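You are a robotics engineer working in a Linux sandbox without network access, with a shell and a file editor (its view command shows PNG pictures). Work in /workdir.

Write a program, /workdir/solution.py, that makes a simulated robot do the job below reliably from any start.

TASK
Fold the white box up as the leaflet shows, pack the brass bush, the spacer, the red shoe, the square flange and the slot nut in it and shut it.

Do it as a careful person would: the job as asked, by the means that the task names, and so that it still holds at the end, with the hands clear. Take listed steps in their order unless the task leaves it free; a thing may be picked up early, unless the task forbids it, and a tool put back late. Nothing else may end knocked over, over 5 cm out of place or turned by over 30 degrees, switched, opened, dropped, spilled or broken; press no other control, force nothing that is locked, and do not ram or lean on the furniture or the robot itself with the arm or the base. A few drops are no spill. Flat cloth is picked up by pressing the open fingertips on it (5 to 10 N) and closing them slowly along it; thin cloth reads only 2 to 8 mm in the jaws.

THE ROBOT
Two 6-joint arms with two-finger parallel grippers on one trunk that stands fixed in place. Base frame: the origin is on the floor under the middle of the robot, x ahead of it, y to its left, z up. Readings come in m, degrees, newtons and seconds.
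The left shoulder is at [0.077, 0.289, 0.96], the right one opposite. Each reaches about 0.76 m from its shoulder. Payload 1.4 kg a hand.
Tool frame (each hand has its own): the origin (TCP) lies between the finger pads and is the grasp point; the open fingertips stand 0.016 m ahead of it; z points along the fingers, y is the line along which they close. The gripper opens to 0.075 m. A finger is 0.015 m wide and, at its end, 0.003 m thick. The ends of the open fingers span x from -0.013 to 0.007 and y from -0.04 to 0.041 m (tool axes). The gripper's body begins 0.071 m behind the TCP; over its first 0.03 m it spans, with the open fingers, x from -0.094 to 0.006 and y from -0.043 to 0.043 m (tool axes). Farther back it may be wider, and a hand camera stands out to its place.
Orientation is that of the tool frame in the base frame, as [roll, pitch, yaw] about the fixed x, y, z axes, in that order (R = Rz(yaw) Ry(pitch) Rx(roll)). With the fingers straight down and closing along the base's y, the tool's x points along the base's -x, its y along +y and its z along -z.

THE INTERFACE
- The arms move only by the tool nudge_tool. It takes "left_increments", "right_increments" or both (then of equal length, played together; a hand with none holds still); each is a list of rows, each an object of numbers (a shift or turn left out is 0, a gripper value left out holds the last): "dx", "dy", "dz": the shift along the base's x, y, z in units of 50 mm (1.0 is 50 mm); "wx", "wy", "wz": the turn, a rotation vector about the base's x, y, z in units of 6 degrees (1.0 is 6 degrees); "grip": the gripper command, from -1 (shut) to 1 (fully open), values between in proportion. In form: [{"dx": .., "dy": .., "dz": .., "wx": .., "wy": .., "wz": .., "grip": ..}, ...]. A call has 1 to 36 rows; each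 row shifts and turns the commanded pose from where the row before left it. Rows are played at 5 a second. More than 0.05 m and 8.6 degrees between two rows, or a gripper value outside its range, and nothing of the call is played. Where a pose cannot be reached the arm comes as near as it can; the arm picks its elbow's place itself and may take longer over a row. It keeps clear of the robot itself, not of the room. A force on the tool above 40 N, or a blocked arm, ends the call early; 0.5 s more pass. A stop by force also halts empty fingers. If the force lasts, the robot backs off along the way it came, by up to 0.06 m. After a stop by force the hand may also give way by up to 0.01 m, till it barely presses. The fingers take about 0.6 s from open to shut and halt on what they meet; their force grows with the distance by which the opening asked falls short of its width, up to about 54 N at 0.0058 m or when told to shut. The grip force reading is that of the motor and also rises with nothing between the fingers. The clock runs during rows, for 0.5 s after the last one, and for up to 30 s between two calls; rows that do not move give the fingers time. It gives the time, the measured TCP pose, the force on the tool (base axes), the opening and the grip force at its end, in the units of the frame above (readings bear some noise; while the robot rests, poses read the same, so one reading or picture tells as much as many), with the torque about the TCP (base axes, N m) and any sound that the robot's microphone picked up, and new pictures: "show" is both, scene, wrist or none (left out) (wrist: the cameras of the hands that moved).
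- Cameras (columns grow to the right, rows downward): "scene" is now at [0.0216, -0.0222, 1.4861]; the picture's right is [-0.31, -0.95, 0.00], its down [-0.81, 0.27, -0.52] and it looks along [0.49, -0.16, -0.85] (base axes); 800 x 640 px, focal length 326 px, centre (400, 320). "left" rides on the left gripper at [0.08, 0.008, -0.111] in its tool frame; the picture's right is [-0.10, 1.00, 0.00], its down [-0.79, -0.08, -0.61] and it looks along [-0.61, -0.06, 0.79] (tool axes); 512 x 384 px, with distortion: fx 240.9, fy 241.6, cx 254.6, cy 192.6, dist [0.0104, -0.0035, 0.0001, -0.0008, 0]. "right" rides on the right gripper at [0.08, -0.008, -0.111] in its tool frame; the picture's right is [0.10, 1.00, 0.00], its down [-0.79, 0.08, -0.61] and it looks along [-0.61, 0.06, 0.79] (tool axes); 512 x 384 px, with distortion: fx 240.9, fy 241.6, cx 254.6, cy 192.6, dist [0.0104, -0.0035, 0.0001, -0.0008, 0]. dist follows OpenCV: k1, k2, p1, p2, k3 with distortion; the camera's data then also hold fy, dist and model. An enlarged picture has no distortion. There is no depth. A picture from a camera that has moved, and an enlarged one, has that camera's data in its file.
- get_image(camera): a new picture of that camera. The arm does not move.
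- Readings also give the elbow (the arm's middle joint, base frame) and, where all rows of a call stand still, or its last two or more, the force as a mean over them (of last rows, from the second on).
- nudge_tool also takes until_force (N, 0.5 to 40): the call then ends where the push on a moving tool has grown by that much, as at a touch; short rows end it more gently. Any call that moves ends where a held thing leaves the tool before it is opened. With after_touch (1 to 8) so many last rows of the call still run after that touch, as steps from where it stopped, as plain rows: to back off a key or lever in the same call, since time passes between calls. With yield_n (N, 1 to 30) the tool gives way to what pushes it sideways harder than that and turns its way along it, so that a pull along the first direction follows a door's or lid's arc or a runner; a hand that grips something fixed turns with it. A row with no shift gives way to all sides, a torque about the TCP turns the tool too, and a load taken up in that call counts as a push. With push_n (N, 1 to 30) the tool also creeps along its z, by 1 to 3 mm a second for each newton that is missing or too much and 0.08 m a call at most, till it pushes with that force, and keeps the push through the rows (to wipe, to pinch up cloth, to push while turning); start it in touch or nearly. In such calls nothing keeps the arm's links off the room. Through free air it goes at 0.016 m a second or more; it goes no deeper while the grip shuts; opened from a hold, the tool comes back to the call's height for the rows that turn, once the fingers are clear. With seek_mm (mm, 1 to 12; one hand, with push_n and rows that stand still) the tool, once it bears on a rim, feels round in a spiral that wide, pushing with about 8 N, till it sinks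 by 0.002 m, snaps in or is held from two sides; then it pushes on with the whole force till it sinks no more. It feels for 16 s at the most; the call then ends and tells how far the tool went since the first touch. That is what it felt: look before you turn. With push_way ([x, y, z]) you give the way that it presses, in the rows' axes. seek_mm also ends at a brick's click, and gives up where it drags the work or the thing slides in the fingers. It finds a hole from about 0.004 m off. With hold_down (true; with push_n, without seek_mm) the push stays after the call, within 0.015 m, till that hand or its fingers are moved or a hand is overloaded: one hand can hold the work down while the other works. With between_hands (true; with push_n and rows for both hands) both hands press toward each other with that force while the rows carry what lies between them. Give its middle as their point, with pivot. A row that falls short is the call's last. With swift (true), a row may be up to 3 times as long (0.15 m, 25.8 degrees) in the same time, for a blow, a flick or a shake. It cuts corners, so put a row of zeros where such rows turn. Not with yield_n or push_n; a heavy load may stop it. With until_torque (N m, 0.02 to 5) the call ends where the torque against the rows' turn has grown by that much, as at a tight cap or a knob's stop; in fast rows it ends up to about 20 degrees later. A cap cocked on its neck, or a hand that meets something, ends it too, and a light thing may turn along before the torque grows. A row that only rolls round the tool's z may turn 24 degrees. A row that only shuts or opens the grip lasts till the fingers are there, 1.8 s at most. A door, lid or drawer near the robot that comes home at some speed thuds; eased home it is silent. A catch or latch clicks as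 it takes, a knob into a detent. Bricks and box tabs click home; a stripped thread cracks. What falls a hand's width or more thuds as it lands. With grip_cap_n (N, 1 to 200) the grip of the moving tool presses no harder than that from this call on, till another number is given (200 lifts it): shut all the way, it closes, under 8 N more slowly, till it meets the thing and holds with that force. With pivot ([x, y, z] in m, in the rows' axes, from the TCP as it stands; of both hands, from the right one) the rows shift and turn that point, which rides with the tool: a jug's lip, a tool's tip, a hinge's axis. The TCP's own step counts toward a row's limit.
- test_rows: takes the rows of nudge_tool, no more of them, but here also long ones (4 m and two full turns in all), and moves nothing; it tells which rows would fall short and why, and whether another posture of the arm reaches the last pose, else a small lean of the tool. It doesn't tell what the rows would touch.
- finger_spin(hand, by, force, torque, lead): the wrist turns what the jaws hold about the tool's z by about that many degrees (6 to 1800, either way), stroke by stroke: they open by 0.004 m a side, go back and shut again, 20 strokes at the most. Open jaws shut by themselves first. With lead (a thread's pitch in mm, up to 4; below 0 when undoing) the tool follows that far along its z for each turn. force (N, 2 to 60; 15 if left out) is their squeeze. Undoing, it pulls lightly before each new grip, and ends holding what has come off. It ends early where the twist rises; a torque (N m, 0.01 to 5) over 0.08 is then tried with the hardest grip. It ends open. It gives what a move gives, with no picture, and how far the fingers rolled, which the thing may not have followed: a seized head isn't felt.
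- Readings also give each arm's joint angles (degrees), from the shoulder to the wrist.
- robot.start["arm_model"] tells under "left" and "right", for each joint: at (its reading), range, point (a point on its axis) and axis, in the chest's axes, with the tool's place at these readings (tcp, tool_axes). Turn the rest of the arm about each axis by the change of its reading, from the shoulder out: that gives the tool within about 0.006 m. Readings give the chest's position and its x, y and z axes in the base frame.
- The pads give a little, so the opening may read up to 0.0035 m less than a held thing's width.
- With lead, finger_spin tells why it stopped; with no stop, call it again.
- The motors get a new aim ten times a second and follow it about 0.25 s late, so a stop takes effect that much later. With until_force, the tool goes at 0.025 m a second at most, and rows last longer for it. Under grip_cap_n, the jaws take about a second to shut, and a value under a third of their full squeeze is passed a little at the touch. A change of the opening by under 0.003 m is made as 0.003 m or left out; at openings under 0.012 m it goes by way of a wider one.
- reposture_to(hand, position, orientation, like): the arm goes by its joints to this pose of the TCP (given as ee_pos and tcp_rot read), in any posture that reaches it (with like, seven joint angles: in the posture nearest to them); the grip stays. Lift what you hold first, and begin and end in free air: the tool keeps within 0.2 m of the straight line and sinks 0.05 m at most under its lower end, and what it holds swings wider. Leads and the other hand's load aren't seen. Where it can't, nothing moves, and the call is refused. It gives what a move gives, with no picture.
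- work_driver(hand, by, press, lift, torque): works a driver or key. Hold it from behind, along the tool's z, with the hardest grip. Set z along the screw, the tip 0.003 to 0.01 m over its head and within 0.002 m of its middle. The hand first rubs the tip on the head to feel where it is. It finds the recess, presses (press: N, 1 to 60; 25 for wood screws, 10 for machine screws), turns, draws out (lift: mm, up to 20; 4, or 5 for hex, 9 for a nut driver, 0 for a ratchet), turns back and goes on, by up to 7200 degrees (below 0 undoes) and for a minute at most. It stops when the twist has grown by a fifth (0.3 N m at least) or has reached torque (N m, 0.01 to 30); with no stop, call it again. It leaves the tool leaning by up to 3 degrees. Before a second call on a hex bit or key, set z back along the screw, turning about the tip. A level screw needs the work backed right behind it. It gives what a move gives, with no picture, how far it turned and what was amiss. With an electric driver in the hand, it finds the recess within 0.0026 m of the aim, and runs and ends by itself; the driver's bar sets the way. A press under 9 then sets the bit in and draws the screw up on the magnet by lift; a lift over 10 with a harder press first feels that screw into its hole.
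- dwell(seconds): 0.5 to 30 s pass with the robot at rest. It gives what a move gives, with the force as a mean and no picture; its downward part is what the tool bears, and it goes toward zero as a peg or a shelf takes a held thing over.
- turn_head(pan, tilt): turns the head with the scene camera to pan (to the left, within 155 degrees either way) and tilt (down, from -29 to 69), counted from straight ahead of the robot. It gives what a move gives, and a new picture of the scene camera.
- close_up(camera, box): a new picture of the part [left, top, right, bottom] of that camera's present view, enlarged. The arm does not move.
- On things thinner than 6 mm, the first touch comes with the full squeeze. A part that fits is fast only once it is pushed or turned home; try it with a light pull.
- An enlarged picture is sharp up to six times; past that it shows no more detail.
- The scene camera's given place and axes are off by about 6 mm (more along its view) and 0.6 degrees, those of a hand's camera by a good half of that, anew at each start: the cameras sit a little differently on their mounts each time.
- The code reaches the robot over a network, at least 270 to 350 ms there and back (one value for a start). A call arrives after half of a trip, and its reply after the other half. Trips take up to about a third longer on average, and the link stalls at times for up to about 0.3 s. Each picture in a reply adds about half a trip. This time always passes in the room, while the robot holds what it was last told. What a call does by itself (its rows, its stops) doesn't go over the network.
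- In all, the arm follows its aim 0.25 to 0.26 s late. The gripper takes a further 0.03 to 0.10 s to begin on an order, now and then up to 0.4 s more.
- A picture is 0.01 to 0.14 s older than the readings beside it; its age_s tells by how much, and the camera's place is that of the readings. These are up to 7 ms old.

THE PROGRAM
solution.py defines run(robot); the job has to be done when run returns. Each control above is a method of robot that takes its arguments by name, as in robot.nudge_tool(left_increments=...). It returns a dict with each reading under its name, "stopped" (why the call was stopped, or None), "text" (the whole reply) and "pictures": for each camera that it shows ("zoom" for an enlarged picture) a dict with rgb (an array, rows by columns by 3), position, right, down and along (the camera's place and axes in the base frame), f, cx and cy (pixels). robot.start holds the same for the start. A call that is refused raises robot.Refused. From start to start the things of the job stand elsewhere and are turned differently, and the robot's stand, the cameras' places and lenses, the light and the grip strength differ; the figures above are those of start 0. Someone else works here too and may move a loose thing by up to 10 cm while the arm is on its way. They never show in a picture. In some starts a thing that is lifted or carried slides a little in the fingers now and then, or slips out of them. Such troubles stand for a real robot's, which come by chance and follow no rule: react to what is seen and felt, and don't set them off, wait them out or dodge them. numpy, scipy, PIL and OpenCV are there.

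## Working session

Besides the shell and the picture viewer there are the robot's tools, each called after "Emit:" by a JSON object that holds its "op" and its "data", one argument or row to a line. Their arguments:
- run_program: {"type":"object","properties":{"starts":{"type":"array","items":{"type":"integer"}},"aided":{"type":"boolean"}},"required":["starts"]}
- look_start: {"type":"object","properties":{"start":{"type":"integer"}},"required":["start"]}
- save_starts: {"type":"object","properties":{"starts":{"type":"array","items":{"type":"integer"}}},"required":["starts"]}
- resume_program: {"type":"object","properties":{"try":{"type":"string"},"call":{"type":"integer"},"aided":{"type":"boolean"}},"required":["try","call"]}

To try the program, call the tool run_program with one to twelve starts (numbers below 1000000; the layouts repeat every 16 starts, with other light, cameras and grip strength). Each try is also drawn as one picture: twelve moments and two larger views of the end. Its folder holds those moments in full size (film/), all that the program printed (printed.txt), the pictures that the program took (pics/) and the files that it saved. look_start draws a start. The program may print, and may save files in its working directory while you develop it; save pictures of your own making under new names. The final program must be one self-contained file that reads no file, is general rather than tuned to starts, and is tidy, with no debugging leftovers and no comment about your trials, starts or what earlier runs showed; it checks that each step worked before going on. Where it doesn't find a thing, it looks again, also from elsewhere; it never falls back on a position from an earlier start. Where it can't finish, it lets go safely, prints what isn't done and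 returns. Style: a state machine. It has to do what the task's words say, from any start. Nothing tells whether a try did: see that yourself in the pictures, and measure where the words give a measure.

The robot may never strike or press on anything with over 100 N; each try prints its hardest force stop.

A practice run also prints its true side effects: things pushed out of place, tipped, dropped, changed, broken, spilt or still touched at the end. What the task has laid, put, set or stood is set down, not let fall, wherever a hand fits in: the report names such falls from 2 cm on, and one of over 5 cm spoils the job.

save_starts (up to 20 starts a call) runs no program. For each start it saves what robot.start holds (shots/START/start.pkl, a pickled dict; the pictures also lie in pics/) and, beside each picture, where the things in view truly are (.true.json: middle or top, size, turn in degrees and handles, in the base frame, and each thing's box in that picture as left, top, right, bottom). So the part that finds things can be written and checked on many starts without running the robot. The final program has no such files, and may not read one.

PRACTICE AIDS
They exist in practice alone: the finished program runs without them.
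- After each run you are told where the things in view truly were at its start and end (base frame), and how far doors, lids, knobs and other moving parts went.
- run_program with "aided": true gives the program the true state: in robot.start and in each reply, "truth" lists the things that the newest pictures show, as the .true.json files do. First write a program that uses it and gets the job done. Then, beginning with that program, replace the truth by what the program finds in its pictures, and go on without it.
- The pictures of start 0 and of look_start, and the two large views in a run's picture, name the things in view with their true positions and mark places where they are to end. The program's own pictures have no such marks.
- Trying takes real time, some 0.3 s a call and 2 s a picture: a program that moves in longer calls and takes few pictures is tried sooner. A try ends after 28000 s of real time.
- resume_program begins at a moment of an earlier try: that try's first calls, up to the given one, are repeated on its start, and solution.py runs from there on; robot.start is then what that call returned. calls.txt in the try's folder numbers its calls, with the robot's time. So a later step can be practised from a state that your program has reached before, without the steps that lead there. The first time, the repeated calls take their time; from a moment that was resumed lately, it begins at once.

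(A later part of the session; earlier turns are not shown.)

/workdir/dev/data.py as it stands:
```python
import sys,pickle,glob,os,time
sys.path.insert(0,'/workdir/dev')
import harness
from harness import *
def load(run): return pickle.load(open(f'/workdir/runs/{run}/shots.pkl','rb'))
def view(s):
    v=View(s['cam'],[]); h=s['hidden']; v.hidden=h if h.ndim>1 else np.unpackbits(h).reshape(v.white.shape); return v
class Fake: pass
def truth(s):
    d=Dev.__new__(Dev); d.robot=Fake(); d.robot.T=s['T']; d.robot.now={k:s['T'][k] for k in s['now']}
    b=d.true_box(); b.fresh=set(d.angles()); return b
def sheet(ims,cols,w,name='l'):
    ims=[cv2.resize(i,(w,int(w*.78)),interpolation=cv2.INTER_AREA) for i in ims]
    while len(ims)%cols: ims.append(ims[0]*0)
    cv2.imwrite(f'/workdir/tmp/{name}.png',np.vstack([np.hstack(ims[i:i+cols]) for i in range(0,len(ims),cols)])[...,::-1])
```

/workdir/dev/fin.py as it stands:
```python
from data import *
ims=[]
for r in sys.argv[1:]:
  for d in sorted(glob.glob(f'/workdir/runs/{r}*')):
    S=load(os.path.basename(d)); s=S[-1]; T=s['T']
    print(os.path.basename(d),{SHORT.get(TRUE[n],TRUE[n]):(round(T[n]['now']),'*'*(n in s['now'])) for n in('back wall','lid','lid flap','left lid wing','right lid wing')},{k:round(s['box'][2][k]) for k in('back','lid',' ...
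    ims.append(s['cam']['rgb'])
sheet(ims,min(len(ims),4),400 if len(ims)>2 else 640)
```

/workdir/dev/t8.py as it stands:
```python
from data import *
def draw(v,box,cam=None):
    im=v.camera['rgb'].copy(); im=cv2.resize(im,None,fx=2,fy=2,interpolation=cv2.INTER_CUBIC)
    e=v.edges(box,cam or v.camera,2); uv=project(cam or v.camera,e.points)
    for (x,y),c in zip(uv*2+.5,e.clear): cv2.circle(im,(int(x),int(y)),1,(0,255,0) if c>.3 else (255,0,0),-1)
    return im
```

Emit:
{"op": "run_program", "data": {
  "starts": [34,35,36,37],
  "aided": true
}}

```text
start 34: the program ran to its end; ended at 405 s after 167 calls; force stops 0; side effects: sample box is still touched; sample box left side is still touched; picture: runs/120_start34/film.png
truly, at the start (base frame, m): white box middle [0.48, -0.227, 0.741], turned 163.0 degrees; brass bush middle [0.42, 0.001, 0.75], turned -83.0 degrees; white box inside top [0.48, -0.229, 0.743], turned 163.0 degrees; spacer middle [0.606, 0.035, 0.748], turned -110.0 degrees; red shoe middle [0.412, 0.094, 0.749], turned -44.0 degrees; square flange middle [0.504, 0.055, 0.748], turned -112.0 degrees; slot nut middle [0.493, 0.175, 0.75], turned 100.0 degrees; white box right side middle [0.374, -0.194, 0.741], turned to -0.0 degrees (shut 90.0, open 0.0); white box right front ear middle [0.406, -0.091, 0.741], turned to -0.0 degrees (shut 90.0, open 0.0); white box right back ear middle [0.343, -0.295, 0.741], turned to 0.0 degrees (shut 90.0, open 0.0); white box front wall middle [0.512, -0.126, 0.741], turned to -0.0 degrees (shut 90.0, open 0.0); white box back wall middle [0.449, -0.329, 0.741], turned to -0.0 degrees (shut 90.0, open 0.0); white box wall top middle [0.52, -0.099, 0.741], turned to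 -0.0 degrees (shut 90.0, open 0.0); white box inner wall middle [0.529, -0.073, 0.741], turned to -0.0 degrees (shut 90.0, open 0.0); white box left side middle [0.587, -0.26, 0.741], turned to 0.0 degrees (shut 90.0, open 0.0); white box right lid wing middle [0.321, -0.398, 0.741], turned to 0.0 degrees (shut 90.0, open 0.0)
truly, at the end (base frame, m): white box middle [0.459, -0.121, 0.741], turned -178.0 degrees; brass bush middle [0.593, 0.127, 0.75], turned -64.0 degrees; white box inside top [0.459, -0.123, 0.743], turned -178.0 degrees; spacer middle [0.547, 0.125, 0.748], turned -85.0 degrees; red shoe middle [0.425, 0.127, 0.749], turned -4.0 degrees; square flange middle [0.489, 0.128, 0.748], turned -40.0 degrees; slot nut middle [0.494, 0.178, 0.75], turned 100.0 degrees; white box left side middle [0.551, -0.118, 0.766], turned to 79.1 degrees (shut 90.0, open 0.0); white box left back ear middle [0.554, -0.224, 0.765], turned to 0.3 degrees (shut 90.0, open 0.0); white box back wall middle [0.463, -0.227, 0.742], turned to 0.2 degrees (shut 90.0, open 0.0); white box left front ear middle [0.547, -0.011, 0.766], turned to 0.0 degrees (shut 90.0, open 0.0); white box left lid wing middle [0.567, -0.328, 0.742], turned to 0.4 degrees (shut 90.0, open 0.0); white box lid middle [0.466, -0.328, 0.742], turned to -0.2 degrees (shut 90.0, open 0.0); white box front wall middle [0.456, -0.015, 0.742], turned to 0.2 degrees (shut 90.0, open 0.0); white box right side middle [0.348, -0.124, 0.742], turned to 0.4 degrees (shut 90.0, open 0.0); white box right back ear middle [0.352, -0.23, 0.742], turned to 0.3 degrees (shut 90.0, open 0.0)
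truly, parts that move: white box right side turns from 90 (shut) to 0 (open) degrees: -0 at the start, -0 to 0.4 on the way, 0.4 at the end; white box right front ear turns from 90 (shut) to 0 (open) degrees: -0 at the start, -0 to -0 on the way, 0 at the end; white box right back ear turns from 90 (shut) to 0 (open) degrees: 0 at the start, 0 to 0.3 on the way, 0.3 at the end; white box front wall turns from 90 (shut) to 0 (open) degrees: -0 at the start, -0 to 0.2 on the way, 0.2 at the end; white box back wall turns from 90 (shut) to 0 (open) degrees: -0 at the start, -0 to 0.2 on the way, 0.2 at the end; white box wall top turns from 90 (shut) to 0 (open) degrees: -0 at the start, -0 to 0.1 on the way, 0 at the end; white box inner wall turns from 90 (shut) to 0 (open) degrees: -0 at the start, -0 to -0 on the way, 0 at the end; white box left side turns from 90 (shut) to 0 (open) degrees: 0 at the start, 0 to 79.6 on the way, 79.1 at the end
EXCEPTION

start 35: the program ran to its end; ended at 1512 s after 615 calls; force stops 1, the hardest at 40 N; side effects: none; picture: runs/120_start35/film.png
truly, at the start (base frame, m): white box middle [0.422, -0.192, 0.741], turned 167.0 degrees; brass bush middle [0.39, 0.074, 0.75], turned 48.0 degrees; white box inside top [0.421, -0.194, 0.743], turned 167.0 degrees; spacer middle [0.535, 0.168, 0.748], turned 74.0 degrees; red shoe middle [0.613, 0.077, 0.749], turned -42.0 degrees; square flange middle [0.483, 0.081, 0.748], turned -87.0 degrees; slot nut middle [0.67, 0.15, 0.75], turned 127.0 degrees; white box right side middle [0.314, -0.167, 0.741], turned to -0.0 degrees (shut 90.0, open 0.0); white box right front ear middle [0.338, -0.062, 0.741], turned to -0.0 degrees (shut 90.0, open 0.0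); white box front wall middle [0.446, -0.089, 0.741], turned to -0.0 degrees (shut 90.0, open 0.0); white box right back ear middle [0.29, -0.27, 0.741], turned to 0.0 degrees (shut 90.0, open 0.0); white box wall top middle [0.452, -0.062, 0.741], turned to -0.0 degrees (shut 90.0, open 0.0); white box inner wall middle [0.459, -0.035, 0.741], turned to -0.0 degrees (shut 90.0, open 0.0); white box back wall middle [0.398, -0.296, 0.741], turned to -0.0 degrees (shut 90.0, open 0.0); white box left side middle [0.53, -0.218, 0.741], turned to 0.0 degrees (shut 90.0, open 0.0); white box left front ear middle [0.554, -0.113, 0.741], turned to -0.0 degrees (shut 90.0, open 0.0)
truly, at the end (base frame, m): white box middle [0.397, -0.089, 0.741], turned -179.0 degrees; brass bush middle [0.351, -0.12, 0.753], turned 148.0 degrees; white box inside top [0.397, -0.09, 0.743], turned -179.0 degrees; spacer middle [0.435, -0.115, 0.751], turned 99.0 degrees; red shoe middle [0.358, -0.058, 0.752], turned 1.0 degrees; square flange middle [0.435, -0.058, 0.751], turned -89.0 degrees; slot nut middle [0.395, -0.12, 0.753], turned 180.0 degrees; black collet nut middle [0.389, 0.494, 0.752], turned 0.0 degrees; black collet nut middle [0.389, 0.579, 0.752], turned 0.0 degrees; black collet nut middle [0.389, 0.409, 0.752], turned 0.0 degrees; spring collet middle [0.509, 0.464, 0.762], turned 0.0 degrees; spring collet middle [0.509, 0.409, 0.762], turned 0.0 degrees; collet stand middle [0.509, 0.409, 0.748], turned -90.0 degrees; spring collet middle [0.509, 0.354, 0.762], turned 0.0 degrees; countersink middle [0.609, 0.464, 0.788], turned 0.0 degrees; edge finder middle [0.609, 0.409, 0.801], turned 0.0 degrees
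truly, parts that move: white box right side turns from 90 (shut) to 0 (open) degrees: -0 at the start, -0 to 161.3 on the way, 89.6 at the end; white box right front ear turns from 90 (shut) to 0 (open) degrees: -0 at the start, -78.9 to 153.8 on the way, 89.6 at the end; white box front wall turns from 90 (shut) to 0 (open) degrees: -0 at the start, -0.2 to 90.5 on the way, 89.5 at the end; white box right back ear turns from 90 (shut) to 0 (open) degrees: 0 at the start, -78.9 to 159.7 on the way, 89.4 at the end; white box wall top turns from 90 (shut) to 0 (open) degrees: -0 at the start, -0 to 118 on the way, 86.6 at the end; white box inner wall turns from 90 (shut) to 0 (open) degrees: -0 at the start, -0 to 110.3 on the way, 93.1 at the end; white box back wall turns from 90 (shut) to 0 (open) degrees: -0 at the start, -0.8 to 90.5 on the way, 87.3 at the end; white box left side turns from 90 (shut) to 0 (open) degrees: 0 at the start, 0 to 160.5 on the way, 90.1 at the end
SETBACK fold_lid_flaps a move was stopped (stopped in row 4 (right hand): the force on the tool passed its limit 
SETBACK pack the brass bush is no longer in its place
SETBACK pack what the jaws held has slipped out

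start 36: the program ran to its end; ended at 1218 s after 494 calls; force stops 0; side effects: sample box is still touched; sample box front is still touched; sample box inner is still touched; picture: runs/120_start36/film.png
truly, at the start (base frame, m): white box middle [0.4, -0.234, 0.741], turned 169.0 degrees; brass bush middle [0.293, 0.005, 0.75], turned -76.0 degrees; white box inside top [0.4, -0.236, 0.743], turned 169.0 degrees; spacer middle [0.512, 0.018, 0.748], turned 39.0 degrees; red shoe middle [0.334, 0.157, 0.749], turned -148.0 degrees; square flange middle [0.425, 0.105, 0.748], turned -87.0 degrees; slot nut middle [0.512, 0.094, 0.75], turned -40.0 degrees; white box right front ear middle [0.312, -0.107, 0.741], turned to -0.0 degrees (shut 90.0, open 0.0); white box front wall middle [0.421, -0.13, 0.741], turned to -0.0 degrees (shut 90.0, open 0.0); white box right side middle [0.291, -0.212, 0.741], turned to 0.0 degrees (shut 90.0, open 0.0); white box wall top middle [0.426, -0.103, 0.741], turned to -0.0 degrees (shut 90.0, open 0.0); black collet nut middle [0.339, 0.444, 0.752], turned 0.0 degrees; white box inner wall middle [0.432, -0.076, 0.741], turned to 0.0 degrees (shut 90.0, open 0.0); black collet nut middle [0.339, 0.529, 0.752], turned 0.0 degrees; black collet nut middle [0.339, 0.359, 0.752], turned 0.0 degrees; white box left front ear middle [0.53, -0.15, 0.741], turned to -0.0 degrees (shut 90.0, open 0.0)
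truly, at the end (base frame, m): white box middle [0.408, -0.12, 0.741], turned 177.0 degrees; brass bush middle [0.521, 0.13, 0.75], turned -25.0 degrees; white box inside top [0.408, -0.122, 0.743], turned 177.0 degrees; red shoe middle [0.334, 0.157, 0.749], turned -148.0 degrees; square flange middle [0.424, 0.131, 0.748], turned -90.0 degrees; slot nut middle [0.469, 0.13, 0.75], turned -1.0 degrees; white box inner wall middle [0.412, -0.045, 0.77], turned to 119.4 degrees (shut 90.0, open 0.0); white box front wall middle [0.412, -0.039, 0.766], turned to 90.5 degrees (shut 90.0, open 0.0); white box wall top middle [0.412, -0.042, 0.792], turned to 60.0 degrees (shut 90.0, open 0.0); white box back wall middle [0.403, -0.226, 0.742], turned to 0.3 degrees (shut 90.0, open 0.0); white box left front ear middle [0.47, -0.045, 0.767], turned to 90.0 degrees (shut 90.0, open 0.0); white box right front ear middle [0.354, -0.039, 0.767], turned to 90.0 degrees (shut 90.0, open 0.0); white box left back ear middle [0.507, -0.226, 0.765], turned to -35.0 degrees (shut 90.0, open 0.0); white box left side middle [0.496, -0.124, 0.766], turned to 87.9 degrees (shut 90.0, open 0.0); white box right back ear middle [0.299, -0.215, 0.765], turned to -38.3 degrees (shut 90.0, open 0.0); white box right side middle [0.321, -0.116, 0.766], turned to 88.0 degrees (shut 90.0, open 0.0)
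truly, parts that move: white box right front ear turns from 90 (shut) to 0 (open) degrees: -0 at the start, -78.5 to 152.6 on the way, 90 at the end; white box front wall turns from 90 (shut) to 0 (open) degrees: -0 at the start, -0.2 to 90.6 on the way, 90.5 at the end; white box right side turns from 90 (shut) to 0 (open) degrees: 0 at the start, 0 to 161.1 on the way, 88 at the end; white box wall top turns from 90 (shut) to 0 (open) degrees: -0 at the start, -0 to 60.1 on the way, 60 at the end; white box inner wall turns from 90 (shut) to 0 (open) degrees: 0 at the start, -0.2 to 126.1 on the way, 119.4 at the end; white box left front ear turns from 90 (shut) to 0 (open) degrees: -0 at the start, -45.6 to 149.7 on the way, 90 at the end; white box right back ear turns from 90 (shut) to 0 (open) degrees: 0 at the start, -78.4 to 0.7 on the way, -38.3 at the end; white box back wall turns from 90 (shut) to 0 (open) degrees: -0 at the start, -0 to 1 on the way, 0.3 at the end
SETBACK make_room what the jaws held has slipped out
SETBACK make_room the spacer is no longer in its place
SETBACK roll_front the tabs have not clicked home
SETBACK roll_front the tabs have not clicked home
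SETBACK roll_front the tabs have not clicked home
SETBACK roll_front the tabs have not clicked home
SETBACK roll_front the tabs have not clicked home

start 37: the program ran to its end; ended at 1107 s after 450 calls; force stops 3, the hardest at 40 N; side effects: none; picture: runs/120_start37/film.png
truly, at the start (base frame, m): white box middle [0.479, -0.129, 0.741], turned -172.0 degrees; brass bush middle [0.66, 0.283, 0.75], turned -89.0 degrees; white box inside top [0.479, -0.131, 0.743], turned -172.0 degrees; spacer middle [0.411, 0.156, 0.748], turned 34.0 degrees; red shoe middle [0.475, 0.128, 0.749], turned 84.0 degrees; square flange middle [0.404, 0.271, 0.748], turned -79.0 degrees; slot nut middle [0.573, 0.164, 0.75], turned -4.0 degrees; white box right side middle [0.369, -0.144, 0.741], turned to 0.0 degrees (shut 90.0, open 0.0); white box right front ear middle [0.354, -0.038, 0.741], turned to -0.0 degrees (shut 90.0, open 0.0); white box right back ear middle [0.384, -0.249, 0.741], turned to 0.0 degrees (shut 90.0, open 0.0); white box front wall middle [0.464, -0.024, 0.741], turned to -0.0 degrees (shut 90.0, open 0.0); white box wall top middle [0.46, 0.004, 0.741], turned to -0.0 degrees (shut 90.0, open 0.0); white box inner wall middle [0.457, 0.031, 0.741], turned to 0.0 degrees (shut 90.0, open 0.0); white box back wall middle [0.494, -0.234, 0.741], turned to -0.0 degrees (shut 90.0, open 0.0); spring collet middle [0.509, 0.404, 0.762], turned 0.0 degrees; black collet nut middle [0.389, 0.459, 0.752], turned 0.0 degrees
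truly, at the end (base frame, m): white box middle [0.412, -0.102, 0.741], turned -177.0 degrees; brass bush middle [0.66, 0.283, 0.75], turned -89.0 degrees; white box inside top [0.413, -0.104, 0.743], turned -177.0 degrees; spacer middle [0.411, 0.156, 0.748], turned 34.0 degrees; red shoe middle [0.475, 0.128, 0.749], turned 84.0 degrees; square flange middle [0.404, 0.271, 0.748], turned -79.0 degrees; slot nut middle [0.573, 0.164, 0.75], turned -4.0 degrees; twist drill middle [0.609, 0.404, 0.802], turned 0.0 degrees; tool stand middle [0.609, 0.459, 0.755], turned -90.0 degrees; edge finder middle [0.609, 0.459, 0.801], turned 0.0 degrees; collet stand middle [0.509, 0.459, 0.748], turned -90.0 degrees; countersink middle [0.609, 0.514, 0.788], turned 0.0 degrees; spring collet middle [0.509, 0.514, 0.762], turned 0.0 degrees; black collet nut middle [0.389, 0.459, 0.752], turned 0.0 degrees; white box right lid wing middle [0.344, -0.317, 0.76], turned to 97.6 degrees (shut 90.0, open 0.0); white box lid flap middle [0.427, -0.396, 0.759], turned to 58.0 degrees (shut 90.0, open 0.0)
truly, parts that move: white box right side turns from 90 (shut) to 0 (open) degrees: 0 at the start, 0 to 161.7 on the way, 89.9 at the end; white box right front ear turns from 90 (shut) to 0 (open) degrees: -0 at the start, -78.8 to 153.8 on the way, 89.6 at the end; white box right back ear turns from 90 (shut) to 0 (open) degrees: 0 at the start, -78.9 to 160.5 on the way, 84.7 at the end; white box front wall turns from 90 (shut) to 0 (open) degrees: -0 at the start, -0.2 to 90.5 on the way, 89.4 at the end; white box wall top turns from 90 (shut) to 0 (open) degrees: -0 at the start, -0 to 120.4 on the way, 83.5 at the end; white box inner wall turns from 90 (shut) to 0 (open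) degrees: 0 at the start, -0.1 to 107.9 on the way, 95.7 at the end; white box back wall turns from 90 (shut) to 0 (open) degrees: -0 at the start, -0.9 to 0.6 on the way, -0 at the end; white box right lid wing turns from 90 (shut) to 0 (open) degrees: 0 at the start, 0 to 172 on the way, 97.6 at the end
SETBACK pack the brass bush is no longer in its place
SETBACK pack the brass bush is no longer in its place
SETBACK pack the brass bush is no longer in its place
SETBACK pack the brass bush is no longer in its place
SETBACK pack a move was stopped (stopped in row 7 (left hand): the force on the tool passed its limit a
SETBACK recover a move was stopped (stopped in row 2 (left hand): the force on the tool passed its limit a
SETBACK pack a move was stopped (stopped in row 7 (left hand): the force on the tool passed its limit a
```

```bash
cd /workdir; dev/brief.sh 120 | sed 's/<[0-9]* parts[^>]*>//g' | cut -c1-420; cd dev; python3 fin.py 120
```

```text
120_start34
0 survey: | 24 make_room: shoe.l21 | 39 make_room: flange.l21 | 54 make_room: spacer.l35 | 69 make_room: bush.l21 | 84 place_blank: <92 locate 1.0 tuck~6/-0> | 94 place_blank: | 110 place_blank: | 124 measure:
153 fold_sides: far=17
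  File "/workdir/dev/harness.py", line 127, in run
  File "/workdir/dev/job.py", line 1452, in fold_sides
  File "/workdir/dev/job.py", line 1201, in bend
  File "/workdir/dev/job.py", line 1153, in curl
  File "/workdir/dev/job.py", line 797, in move
  File "/workdir/dev/harness.py", line 61, in play
    if any(np.linalg.norm(a.read[0]-a.command[0])>s.lost for a in commands[0]): raise RuntimeError('lost command')
RuntimeError: lost command

120_start35
0 survey: | 26 make_room: flange.l21 | 41 make_room: shoe.l28 | 56 make_room: bush.l21 | 71 place_blank: | 80 place_blank: | 95 place_blank: | 110 measure:
139 fold_sides: far=16 <148 by 0.98 far~7/16> far=37 far=83 near=22 <173 by 0.97 near~11/22> near=42 near=69 far=90 near=87 | 217 fold_front_ears: <222 by 0.79 >
244 crease_inner: inner=3,top=3,far=90 inner=6,top=4 inner=23,front=14,top=117,far=89 inner=22,top=118 inner=10,top=63,front=13
276 roll_front: 293!! | 303 fold_back_ears: | 332 fold_lid_flaps: fW=23 fW=66 fW=99 | 363 fold_lid_flaps: **in row 4 (right hand): the force on the tool passed its limit at 40 N (the ** | 376 fold_lid_flaps: . . . . . nW=65 nW=95 | 442 place_blank: | 452 fold_lid_flaps: . <462 by 0.9 tuck~13/18> tuck=36 tuck=59 | 481 pack: bush.l21 **the brass bush is no longer in its place** | 490 pack: bush.l21 | 505 pack: spacer.l
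576 shut: fW=96 tilt2,inner=95,front=90,top=86,fW=94,lid=-1 front=90,fW=95,lid=7 <589 locate 0.97 top~189/180 fF~83/90 nF~96/90> lid=23 lid=65 lid=68,back=88,fB=90,nB=90 lid=65
599 tuck_in: tuck=112,lid=63,back=90 tuck=106,lid=79 tuck=91,back=87,lid=86 lid=91,tuck=88
609 press_lid: top=87,tuck=85,lid=94,nW=95

120_start36
0 survey: | 24 make_room: flange.l21 | 39 make_room: nut.l21 **what the jaws held has slipped out** | 54 make_room: nut.l21 | 69 make_room: spacer.l21 **the spacer is no longer in its place** | 79 make_room: spacer.l21 | 94 make_room: bush.l21 | 109 place_blank: | 119 place_blank: | 133 measure:
162 fold_sides: far=14 far=36 far=69 near=17 near=33 near=48 near=72 far=85 near=58 near=88 | 252 place_blank: | 262 fold_front_ears:
289 crease_inner: far=86 inner=6,top=1,far=86 inner=11,top=1,far=86 inner=122,front=23,top=18,far=87 inner=126,top=17 inner=68,top=6,front=13,far=86
329 raise_front: inner=59,top=4,front=11 inner=55,top=6,front=52,nF=83,fF=82,far=83 inner=60,front=23,nF=81,fF=79
344 roll_front: **the tabs have not clicked home** | 376 fold_front_ears: <381 by 0.76 >
394 roll_front: **the tabs have not clicked home**
422 roll_front: **the tabs have not clicked home**
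452 roll_front: **the tabs have not clicked home**
476 roll_front: **the tabs have not clicked home**

120_start37
0 survey: | 26 place_blank: | 36 place_blank: | 51 measure:
80 fold_sides: far=16 far=37 far=69 near=18 near=43 <124 by 0.95 near~89/43> <127 by 0.79 > far=85 near=149 near=81 tilt1,near=71,back=-1 back=0,near=81 tilt1,near=70,back=-1 near=92 | 173 fold_front_ears:
200 crease_inner:   inner=22,front=14,top=117,far=87 inner=22,top=120 inner=10,top=64,front=12
237 roll_front: 248!! | 256 fold_back_ears: <262 by 0.75 > | 285 fold_lid_flaps: . fW=32 fW=70 fW=98 | 325 fold_lid_flaps: . nW=36 nW=75 nW=98 | 363 place_blank: | 378 fold_lid_flaps: tuck=25 tuck=58 | 400 pack: bush.l21 **the brass bush is no longer in its place** | 408 pack: bush.l21 **the brass bush is no longer in its place** | 416 pack: bush.l21 **the brass bush is no longer in its place** | 424 pack: bush.l21 *

120_start34 {'back': (0, '*'), 'lid': (0, '*'), 'tuck': (1, ''), 'fW': (0, '*'), 'nW': (0, '')} {'back': 0, 'lid': -1, 'tuck': 4} 
120_start35 {'back': (87, ''), 'lid': (94, ''), 'tuck': (85, ''), 'fW': (95, ''), 'nW': (95, '')} {'back': 92, 'lid': 88, 'tuck': 100} 
120_start36 {'back': (0, '*'), 'lid': (0, ''), 'tuck': (0, ''), 'fW': (0, ''), 'nW': (0, '')} {'back': -1, 'lid': 1, 'tuck': 4} 
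120_start37 {'back': (0, ''), 'lid': (0, ''), 'tuck': (58, ''), 'fW': (98, ''), 'nW': (98, '')} {'back': 1, 'lid': -1, 'tuck': 57} 
```

```bash
cd /workdir; grep -A28 "== fold_sides" runs/120_start34/log.txt | cut -c1-150; echo; grep -A200 "== fold_lid_flaps 378" runs/120_start37/log.txt | grep -v "curl\|touch\|^==\|by r" | cut -c1-170 | head -50
```

```text
== fold_sides 153 360.5
155 by r [ 449.9 -114.1] 1.9 [0.98] box[ 3 -7  1] 0  | 
156 touch:1055 r [142 -50   0] [ 68 -50   5] g74.6 F [  1   1 -12] ft14 box[ 3 -7  1] 0   
157 curl:1133 r [141 -50  -1] [ 67 -51   4] g74.4 F [  3   0 -19] ft20 box[ 3 -7  1] 0   
158 curl:1141 r [140 -48  -1] [ 74 -49   1] g66.8/8 F [ -2   0 -22] ft22 box[ 7 -7  1] 0   
159 curl:1153 r [ 78 -48   5] [130 -47  36] g61.1/8 F [ -8  -1 -16] ft21 box[ 7 -7  1] 0 far=43  
160 curl:1159 r [ 66 -50  62] [139 -50  81] g75.0 F [ 1  0 -3] ft7 box[ 6 -7  1] 0 far=17  
162 by r [ 452.4 -112.7] 1.8 [0.97] box[ 3 -8  1] 0  | 
163 touch:1055 r [140 -50  -1] [ 66 -50   4] g74.6 F [  1   1 -13] ft12 box[ 3 -8  1] 0   
164 curl:1133 r [140 -51  -2] [ 65 -51   4] g74.4 F [  3   0 -21] ft21 box[ 3 -8  1] 0   
165 curl:1141 r [137 -48  -2] [ 71 -49   1] g66.4/9 F [ -2   0 -20] ft23 box[ 7 -9  1] 0   
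166 curl:1153 r [ 77 -48  10] [114 -48  44] g50.5/9 F [-10  -1 -17] ft18 box[ 7 -9  1] 0 far=80  
Traceback (most recent call last):
  File "/workdir/dev/harness.py", line 127, in run
    try: nxt=getattr(j,name)(); name=nxt and nxt.__name__
             ~~~~~~~~~~~~~~~^^
  File "/workdir/dev/job.py", line 1452, in fold_sides
    self.bend(arm, side, self.curl, [self.inward(arm, lean) for lean in (10, 20, 0)],
    ~~~~~~~~~^^^^^^^^^^^^^^^^^^^^^^^^^^^^^^^^^^^^^^^^^^^^^^^^^^^^^^^^^^^^^^^^^^^^^^^^
  File "/workdir/dev/job.py", line 1201, in bend
    stroke(arm, flap, R, self.box.slope(name))
    ~~~~~~^^^^^^^^^^^^^^^^^^^^^^^^^^^^^^^^^^^^
  File "/workdir/dev/job.py", line 1153, in curl
    self.move(arm, [way(*step, jaws=step[1] - 6) for step in stroke], rest=1, holding=True)
    ~~~~~~~~~^^^^^^^^^^^^^^^^^^^^^^^^^^^^^^^^^^^^^^^^^^^^^^^^^^^^^^^^^^^^^^^^^^^^^^^^^^^^^^
  File "/workdir/dev/job.py", line 797, in move
    self.play(commands + commands[-1:] * rest, **options)

398 locate [ 419.6 -102.2] 3.4 [0.96] box[-8  1  1] -0  | 
400 parts [0.11, 0.61, 0.86, 0.35, 0.28, 0.97, 0.93, 1.0, 1.0] 
route brass bush ('left', 21, 0, -2, -9) 0.7
SETBACK the brass bush is no longer in its place
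403 let_go:1331 l [246 333  71] [252 407  71] g75.0 F [1 0 0] ft7 box[-8  1  1] -0   
406 locate [ 419.7 -102.3] 3.4 [0.96] box[-8  1  1] -0  | 
408 parts [0.11, 0.61, 0.87, 0.36, 0.32, 0.97, 0.93, 1.0, 1.0] 
route brass bush ('left', 21, 0, -2, -9) 0.4
SETBACK the brass bush is no longer in its place
411 let_go:1331 l [246 334  74] [252 408  74] g75.0 F [0 0 1] ft1 box[-8  1  1] -0   
414 locate [ 419.6 -102.3] 3.4 [0.96] box[-8  1  1] -0  | 
416 parts [0.11, 0.61, 0.86, 0.35, 0.32, 0.97, 0.93, 1.0, 1.0] 
route brass bush ('left', 21, 0, -2, -9) 0.6
SETBACK the brass bush is no longer in its place
419 let_go:1331 l [247 332  74] [254 407  74] g75.0 F [-1  1  3] ft2 box[-8  1  1] -0   
422 locate [ 419.7 -102.3] 3.4 [0.96] box[-8  1  1] -0  | 
424 parts [0.11, 0.61, 0.86, 0.35, 0.27, 0.97, 0.93, 1.0, 1.0] 
route brass bush ('left', 21, 0, -2, -9) 0.7
SETBACK the brass bush is no longer in its place
427 let_go:1331 l [245 334  74] [252 409  74] g75.0 F [-1  0  3] ft3 box[-8  1  1] -0   
430 locate [ 419.7 -102.3] 3.4 [0.95] box[-8  1  1] -0  | 
432 parts [0.11, 0.61, 0.86, 0.35, 0.29, 0.97, 0.94, 1.0, 1.0] 
route brass bush ('left', 21, 0, -2, -9) 0.7
434 brass bush [0.82] [23.9 -1.2  5. ] 0
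436 transfer:1300 l [273 339  28] [278 399  28] g60.0/0 F [-2  0  4] ft3 box[-8  1  1] -0   STOP:row 7 (left hand): the force on the tool passed its limit a KEYS:{'stoppe
SETBACK a move was stopped (stopped in row 7 (left hand): the force on the tool passed its limit at 40 N (the readings are from after the stop); the commanded pose is now
438 let_go:1331 l [265 333  25] [271 407  25] g75.0 F [-2  0  5] ft7 box[-8  1  1] -0   STOP:row 2 (left hand): the force on the tool passed its limit a KEYS:{'stopped in
SETBACK a move was stopped (stopped in row 2 (left hand): the force on the tool passed its limit at 40 N (the readings are from after the stop); the commanded pose is now
439 let_go:1331 l [263 334  24] [270 409  24] g75.0 F [-2  0  5] ft8 box[-8  1  1] -0   
442 anchor left [ 3.7 -0.7  4.5  0.9 -1.1 -0.2] [ 1.2  0.3  0.6  0.3 -0.2  0. ] 1.1
443 locate [ 419.7 -102.3] 3.4 [0.96] box[-8  1  1] -0  | 
445 parts [0.11, 0.61, 0.87, 0.35, 0.32, 0.97, 0.93, 1.0, 1.0] 
route brass bush ('left', 21, 0, -2, -9) 0.6
447 brass bush [0.83] [11.3 -0.3  5. ] 0
449 transfer:1300 l [241 344   8] [246 404   8] g60.0/0 F [-1  0  2] ft6 box[-8  1  1] -0   STOP:row 7 (left hand): the force on the tool passed its limit a KEYS:{'stoppe
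SETBACK a move was stopped (stopped in row 7 (left hand): the force on the tool passed its limit at 40 N (the readings are from after the stop); the commanded pose is now
end {}
```

```bash
cd /workdir; sed -n '/== crease_inner 289/,/== recover/p' runs/120_start36/log.txt | grep -v "touch\|^==" | cut -c1-150
```

```text
291 by r [ 399.2 -110.3] -3.0 [0.96] box[ 6 -6  1] 0  | 
292 hold:1070 r [  3 -66   2] g0.0 F [  0   0 -21] ft23 box[ 7 -5  1] 0   
294 by l [ 400.5 -109.5] -2.8 [0.95] box[ 6 -6  1] -0  | 
297 curl:1133 l [  4 192  -2] [  4 118   2] g74.5 F [  0   2 -18] ft19 box[ 6 -6  1] -0   
298 curl:1141 l [  2 182  -2] [  2 118   1] g64.0/6 F [  0  -1 -19] ft20 box[ 6 -6  1] -0   
299 curl:1153 l [ -3 122   5] [ -3 170  31] g55.0/0 F [  1  -3 -20] ft22 box[ 6 -6  1] -0 top=1 fF=85 far=87  
300 curl:1159 l [  2 121  62] [  1 193  81] g75.0 F [ 0 -1  1] ft5 box[ 6 -6  1] -0 fF=79 far=86  
302 by l [ 400.7 -109.4] -2.8 [0.93] box[ 6 -6  1] -0  | 
305 curl:1133 l [  3 191  -2] [  3 117   1] g74.5 F [ -1   3 -16] ft20 box[ 6 -6  1] -0   
306 curl:1141 l [  1 180  -2] [  1 115   1] g65.5/7 F [  0   0 -18] ft20 box[ 6 -6  1] -0   
307 curl:1153 l [ -4 124   5] [ -3 174  33] g57.5/9 F [  1  -4 -18] ft23 box[ 6 -6  1] -0 inner=25 top=14 fF=82 far=87  
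308 curl:1159 l [  3 118  60] [  2 191  78] g74.7 F [-1 -1  1] ft6 box[ 6 -6  1] -0 inner=6 top=1 fF=79 far=86  
310 by l [ 400.4 -109.4] -2.8 [0.94] box[ 6 -6  1] -0  | 
313 curl:1133 l [  3 190  -2] [  3 116   1] g74.2 F [ -1   3 -17] ft20 box[ 6 -6  1] -0   
314 curl:1141 l [  1 179  -2] [  1 115   0] g64.3/11 F [  0   0 -17] ft20 box[ 6 -6  1] -0   
315 curl:1153 l [ -3 123   5] [ -3 171  34] g56.3/7 F [  1  -3 -23] ft22 box[ 6 -6  1] -0 inner=34 top=15 fF=86 far=88  
316 curl:1159 l [  1 116  59] [  0 188  79] g74.5 F [ 0 -1  3] ft6 box[ 6 -6  1] -0 inner=11 top=1 fF=79 far=86  
318 by l [ 400.7 -109.7] -2.7 [0.97] box[ 6 -6  1] -0  | 
319 sweep:1180 l [  2 189   2] [  3 116  12] g74.5 F [ 0 -1 -6] ft2 box[ 6 -6  1] -0   
320 sweep:1181 l [ 1 17 36] [ 1 92 37] g74.7 F [-1 -4 -3] ft5 box[ 6 -6  1] -0 inner=122 front=23 fF=86 nF=86 top=18 far=87  
321 sweep:1183 l [ 1 14 35] [ 1 89 35] g74.7 F [ 0 -4 -6] ft6 box[ 6 -6  1] -0 inner=126 top=17  
322 sweep:1184 l [ 1 79 57] [  0 153  62] g74.5 F [0 0 2] ft6 box[ 6 -6  1] -0 inner=68 top=6 front=13 fF=79 nF=81 far=86  
327 locate [ 400.6 -108.9] -3.1 [0.97] box[ 6 -6  1] 0  | 
331 by r [ 399.7 -108.6] -3.1 [0.92] box[ 7 -6  1] 0  | 
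332 hold:1070 r [  4 -31   3] g0.0 F [  0   0 -22] ft20 box[ 7 -6  1] 0   
334 by l [ 400.6 -109.1] -3.0 [0.95] box[ 6 -6  1] -0  | 
335 raise_front:1494 l [  4 139  29] g2.5/20 F [ 0 -1 -2] ft2 box[ 6 -6  1] -0 inner=59 top=4 front=11  
336 raise_front:1495 l [  1 105  64] g2.5/21 F [ 0 -2  2] ft8 box[ 6 -6  1] -0 inner=55 top=6 front=52 nF=83 fF=82 far=83  
337 raise_front:1496 l [  3 108  90] [  3 148  92] g40.0/0 F [-1  0  2] ft2 box[ 6 -6  1] -0 inner=60 front=23 nF=81 fF=79  
342 locate [ 400.5 -108.7] -3.1 [0.97] box[ 6 -6  1] 0  | 
346 by r [ 400.3 -109. ] -3.1 [0.96] box[ 6 -6  1] 0  | 
347 hold:1070 r [  1 -59   3] g0.0 F [  0   0 -21] ft21 box[ 6 -6  1] 0   
349 by l [ 402.1 -109.8] -2.7 [0.93] box[ 4 -5  1] -0  | 
350 roll_front:1514 l [-1 84 32] [-1 30 84] g75.0 F [ 0 -6  1] ft7 box[ 4 -5  2] -0 front=83 fF=88 nF=88 far=82  
351 roll_front:1519 l [-1 79 38] [ 0 49 69] g43.0/0 F [ 0 -3  0] ft4 box[ 4 -5  1] -0 front=90 fF=91 nF=90  
356 roll_front:1520 l [-1 50 25] [-1 79 25] g29.0/7 F [  1  -4 -17] ft18 box[ 3 -7  1] -1 inner=120 top=22 far=85  STOP:row 10 (left hand): the held t
359 roll_front:1522 l [ 1 79 14] [ 1 55 15] g23.5/4 F [ 0  0 -3] ft9 box[ 3 -7  1] -1 inner=125 top=31 far=87 near=87  STOP:row 3 (left hand): the hel
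360 roll_front:1525 l [ 2 72 13] [ 2 80 13] g8.3/56 F [0 1 2] ft4 box[ 3 -7  1] -1 inner=123 top=56  
361 roll_front:1526 l [ 3 71 12] [ 3 80 12] g9.2/7 F [ 0  0 -7] ft10 box[ 3 -7  1] -1 inner=120 top=59 far=88 near=88  
362 roll_front:1525 l [ 3 77 13] g8.0/60 F [0 1 3] ft5 box[ 3 -7  1] -1 inner=123 top=56  
363 roll_front:1526 l [ 3 71 12] [ 3 81 12] g9.2/6 F [ 0  0 -7] ft10 box[ 3 -7  1] -1 inner=120 top=60  
364 roll_front:1525 l [ 1 76 11] g8.0/60 F [0 1 7] ft1 box[ 3 -7  2] -1 inner=123 top=56  
365 roll_front:1526 l [ 2 72 10] [ 2 81 10] g9.0/10 F [-1  0 -5] ft11 box[ 3 -7  1] -1 inner=120 top=60  
SETBACK the tabs have not clicked home
```

```bash
cd /workdir/dev; python3 - <<'E'
from t8 import *
S=load('120_start37'); 
print([(s['n'],s['kind']) for s in S if s['n']>425])
a=[s for s in S if s['n'] in (432,434,447)]
ims=[s['cam']['rgb'] for s in a]+[cv2.imread(sorted(glob.glob('/workdir/runs/120_start37/film/*'))[-1])[...,::-1]]
sheet(ims,2,700)
import re
C=pickle.load(open('/workdir/runs/120_start37/calls.pkl','rb'))
for n in(435,448): print(C[n][0],len(C[n][1].get('left_increments',[])),C[n][2][:700])
print(S[-1]['T'].keys())
E
```

```text
[(426, 'left'), (430, 'scene'), (431, 'scene'), (432, 'scene'), (434, 'left'), (443, 'scene'), (444, 'scene'), (445, 'scene'), (447, 'left'), (450, 'scene')]
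nudge_tool 0 time_s: 1080.8
left_ee_pos: [0.6679, 0.281, 0.7958]
left_tcp_rot: [-179.5, 29.9, 178.9]
left_ft_force: [2.6, 1.2, -0.4]
left_torque: [0.01, 0.08, 0.01]
left_finger_gap: 0.06
left_grip_force: 0.1
left_joint angles: [1.7, 74.8, 0.0, 29.7, 45.7, 89.8, 0.5]
left_elbow: [0.335, 0.292, 1.029]
right_ee_pos: [0.2483, -0.4993, 1.0223]
right_tcp_rot: [-178.7, 12.8, 132.2]
right_ft_force: [0.7, 0.3, -1.9]
right_torque: [0.0, -0.02, 0.0]
right_finger_gap: 0.0745
right_grip_force: 0.1
right_joint angles: [-45.9, -1.0, 0.0, 95.1, 73.2, 91.7, 1.8]
right_elbow: [0.0709, -0.3109, 1.224]
right joints allow a turn about the tool's z of: [120.0, -120.0]
chest position: [-0.0, 0.0002, 0.96]
chest axes: [[1.0, 0.
nudge_tool 0 time_s: 1106.4
left_ee_pos: [0.638, 0.2841, 0.7728]
left_tcp_rot: [180.0, 22.1, 178.9]
left_ft_force: [6.1, -0.3, -0.7]
left_torque: [-0.02, 0.08, 0.04]
left_finger_gap: 0.06
left_grip_force: 0.2
left_joint angles: [1.6, 76.3, 0.0, 29.7, 51.8, 90.2, 0.5]
left_elbow: [0.336, 0.292, 1.022]
right_ee_pos: [0.2482, -0.499, 1.022]
right_tcp_rot: [-178.7, 12.7, 132.2]
right_ft_force: [0.0, -0.1, -0.2]
right_torque: [0.02, 0.01, 0.02]
right_finger_gap: 0.0745
right_grip_force: 0.1
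right_joint angles: [-45.9, -1.0, 0.0, 95.1, 73.2, 91.7, 1.9]
right_elbow: [0.0709, -0.3109, 1.224]
right joints allow a turn about the tool's z of: [120.0, -120.0]
chest position: [-0.0, 0.0002, 0.96]
chest axes: [[1.0, 0
dict_keys(['white box', 'brass bush', 'inside', 'spacer', 'red shoe', 'square flange', 'slot nut', 'right side', 'right front ear', 'right back ear', 'front wall', 'wall top', 'inner wall', 'back wall', 'spring collet', 'black collet nut', 'right lid wing', 'collet stand', 'lid flap', 'lid', 'left back ear', 'left lid wing', 'left side', 'left front ear', 'twist drill', 'box leaflet', 'edge finder', 'tool stand', 'countersink'])
```

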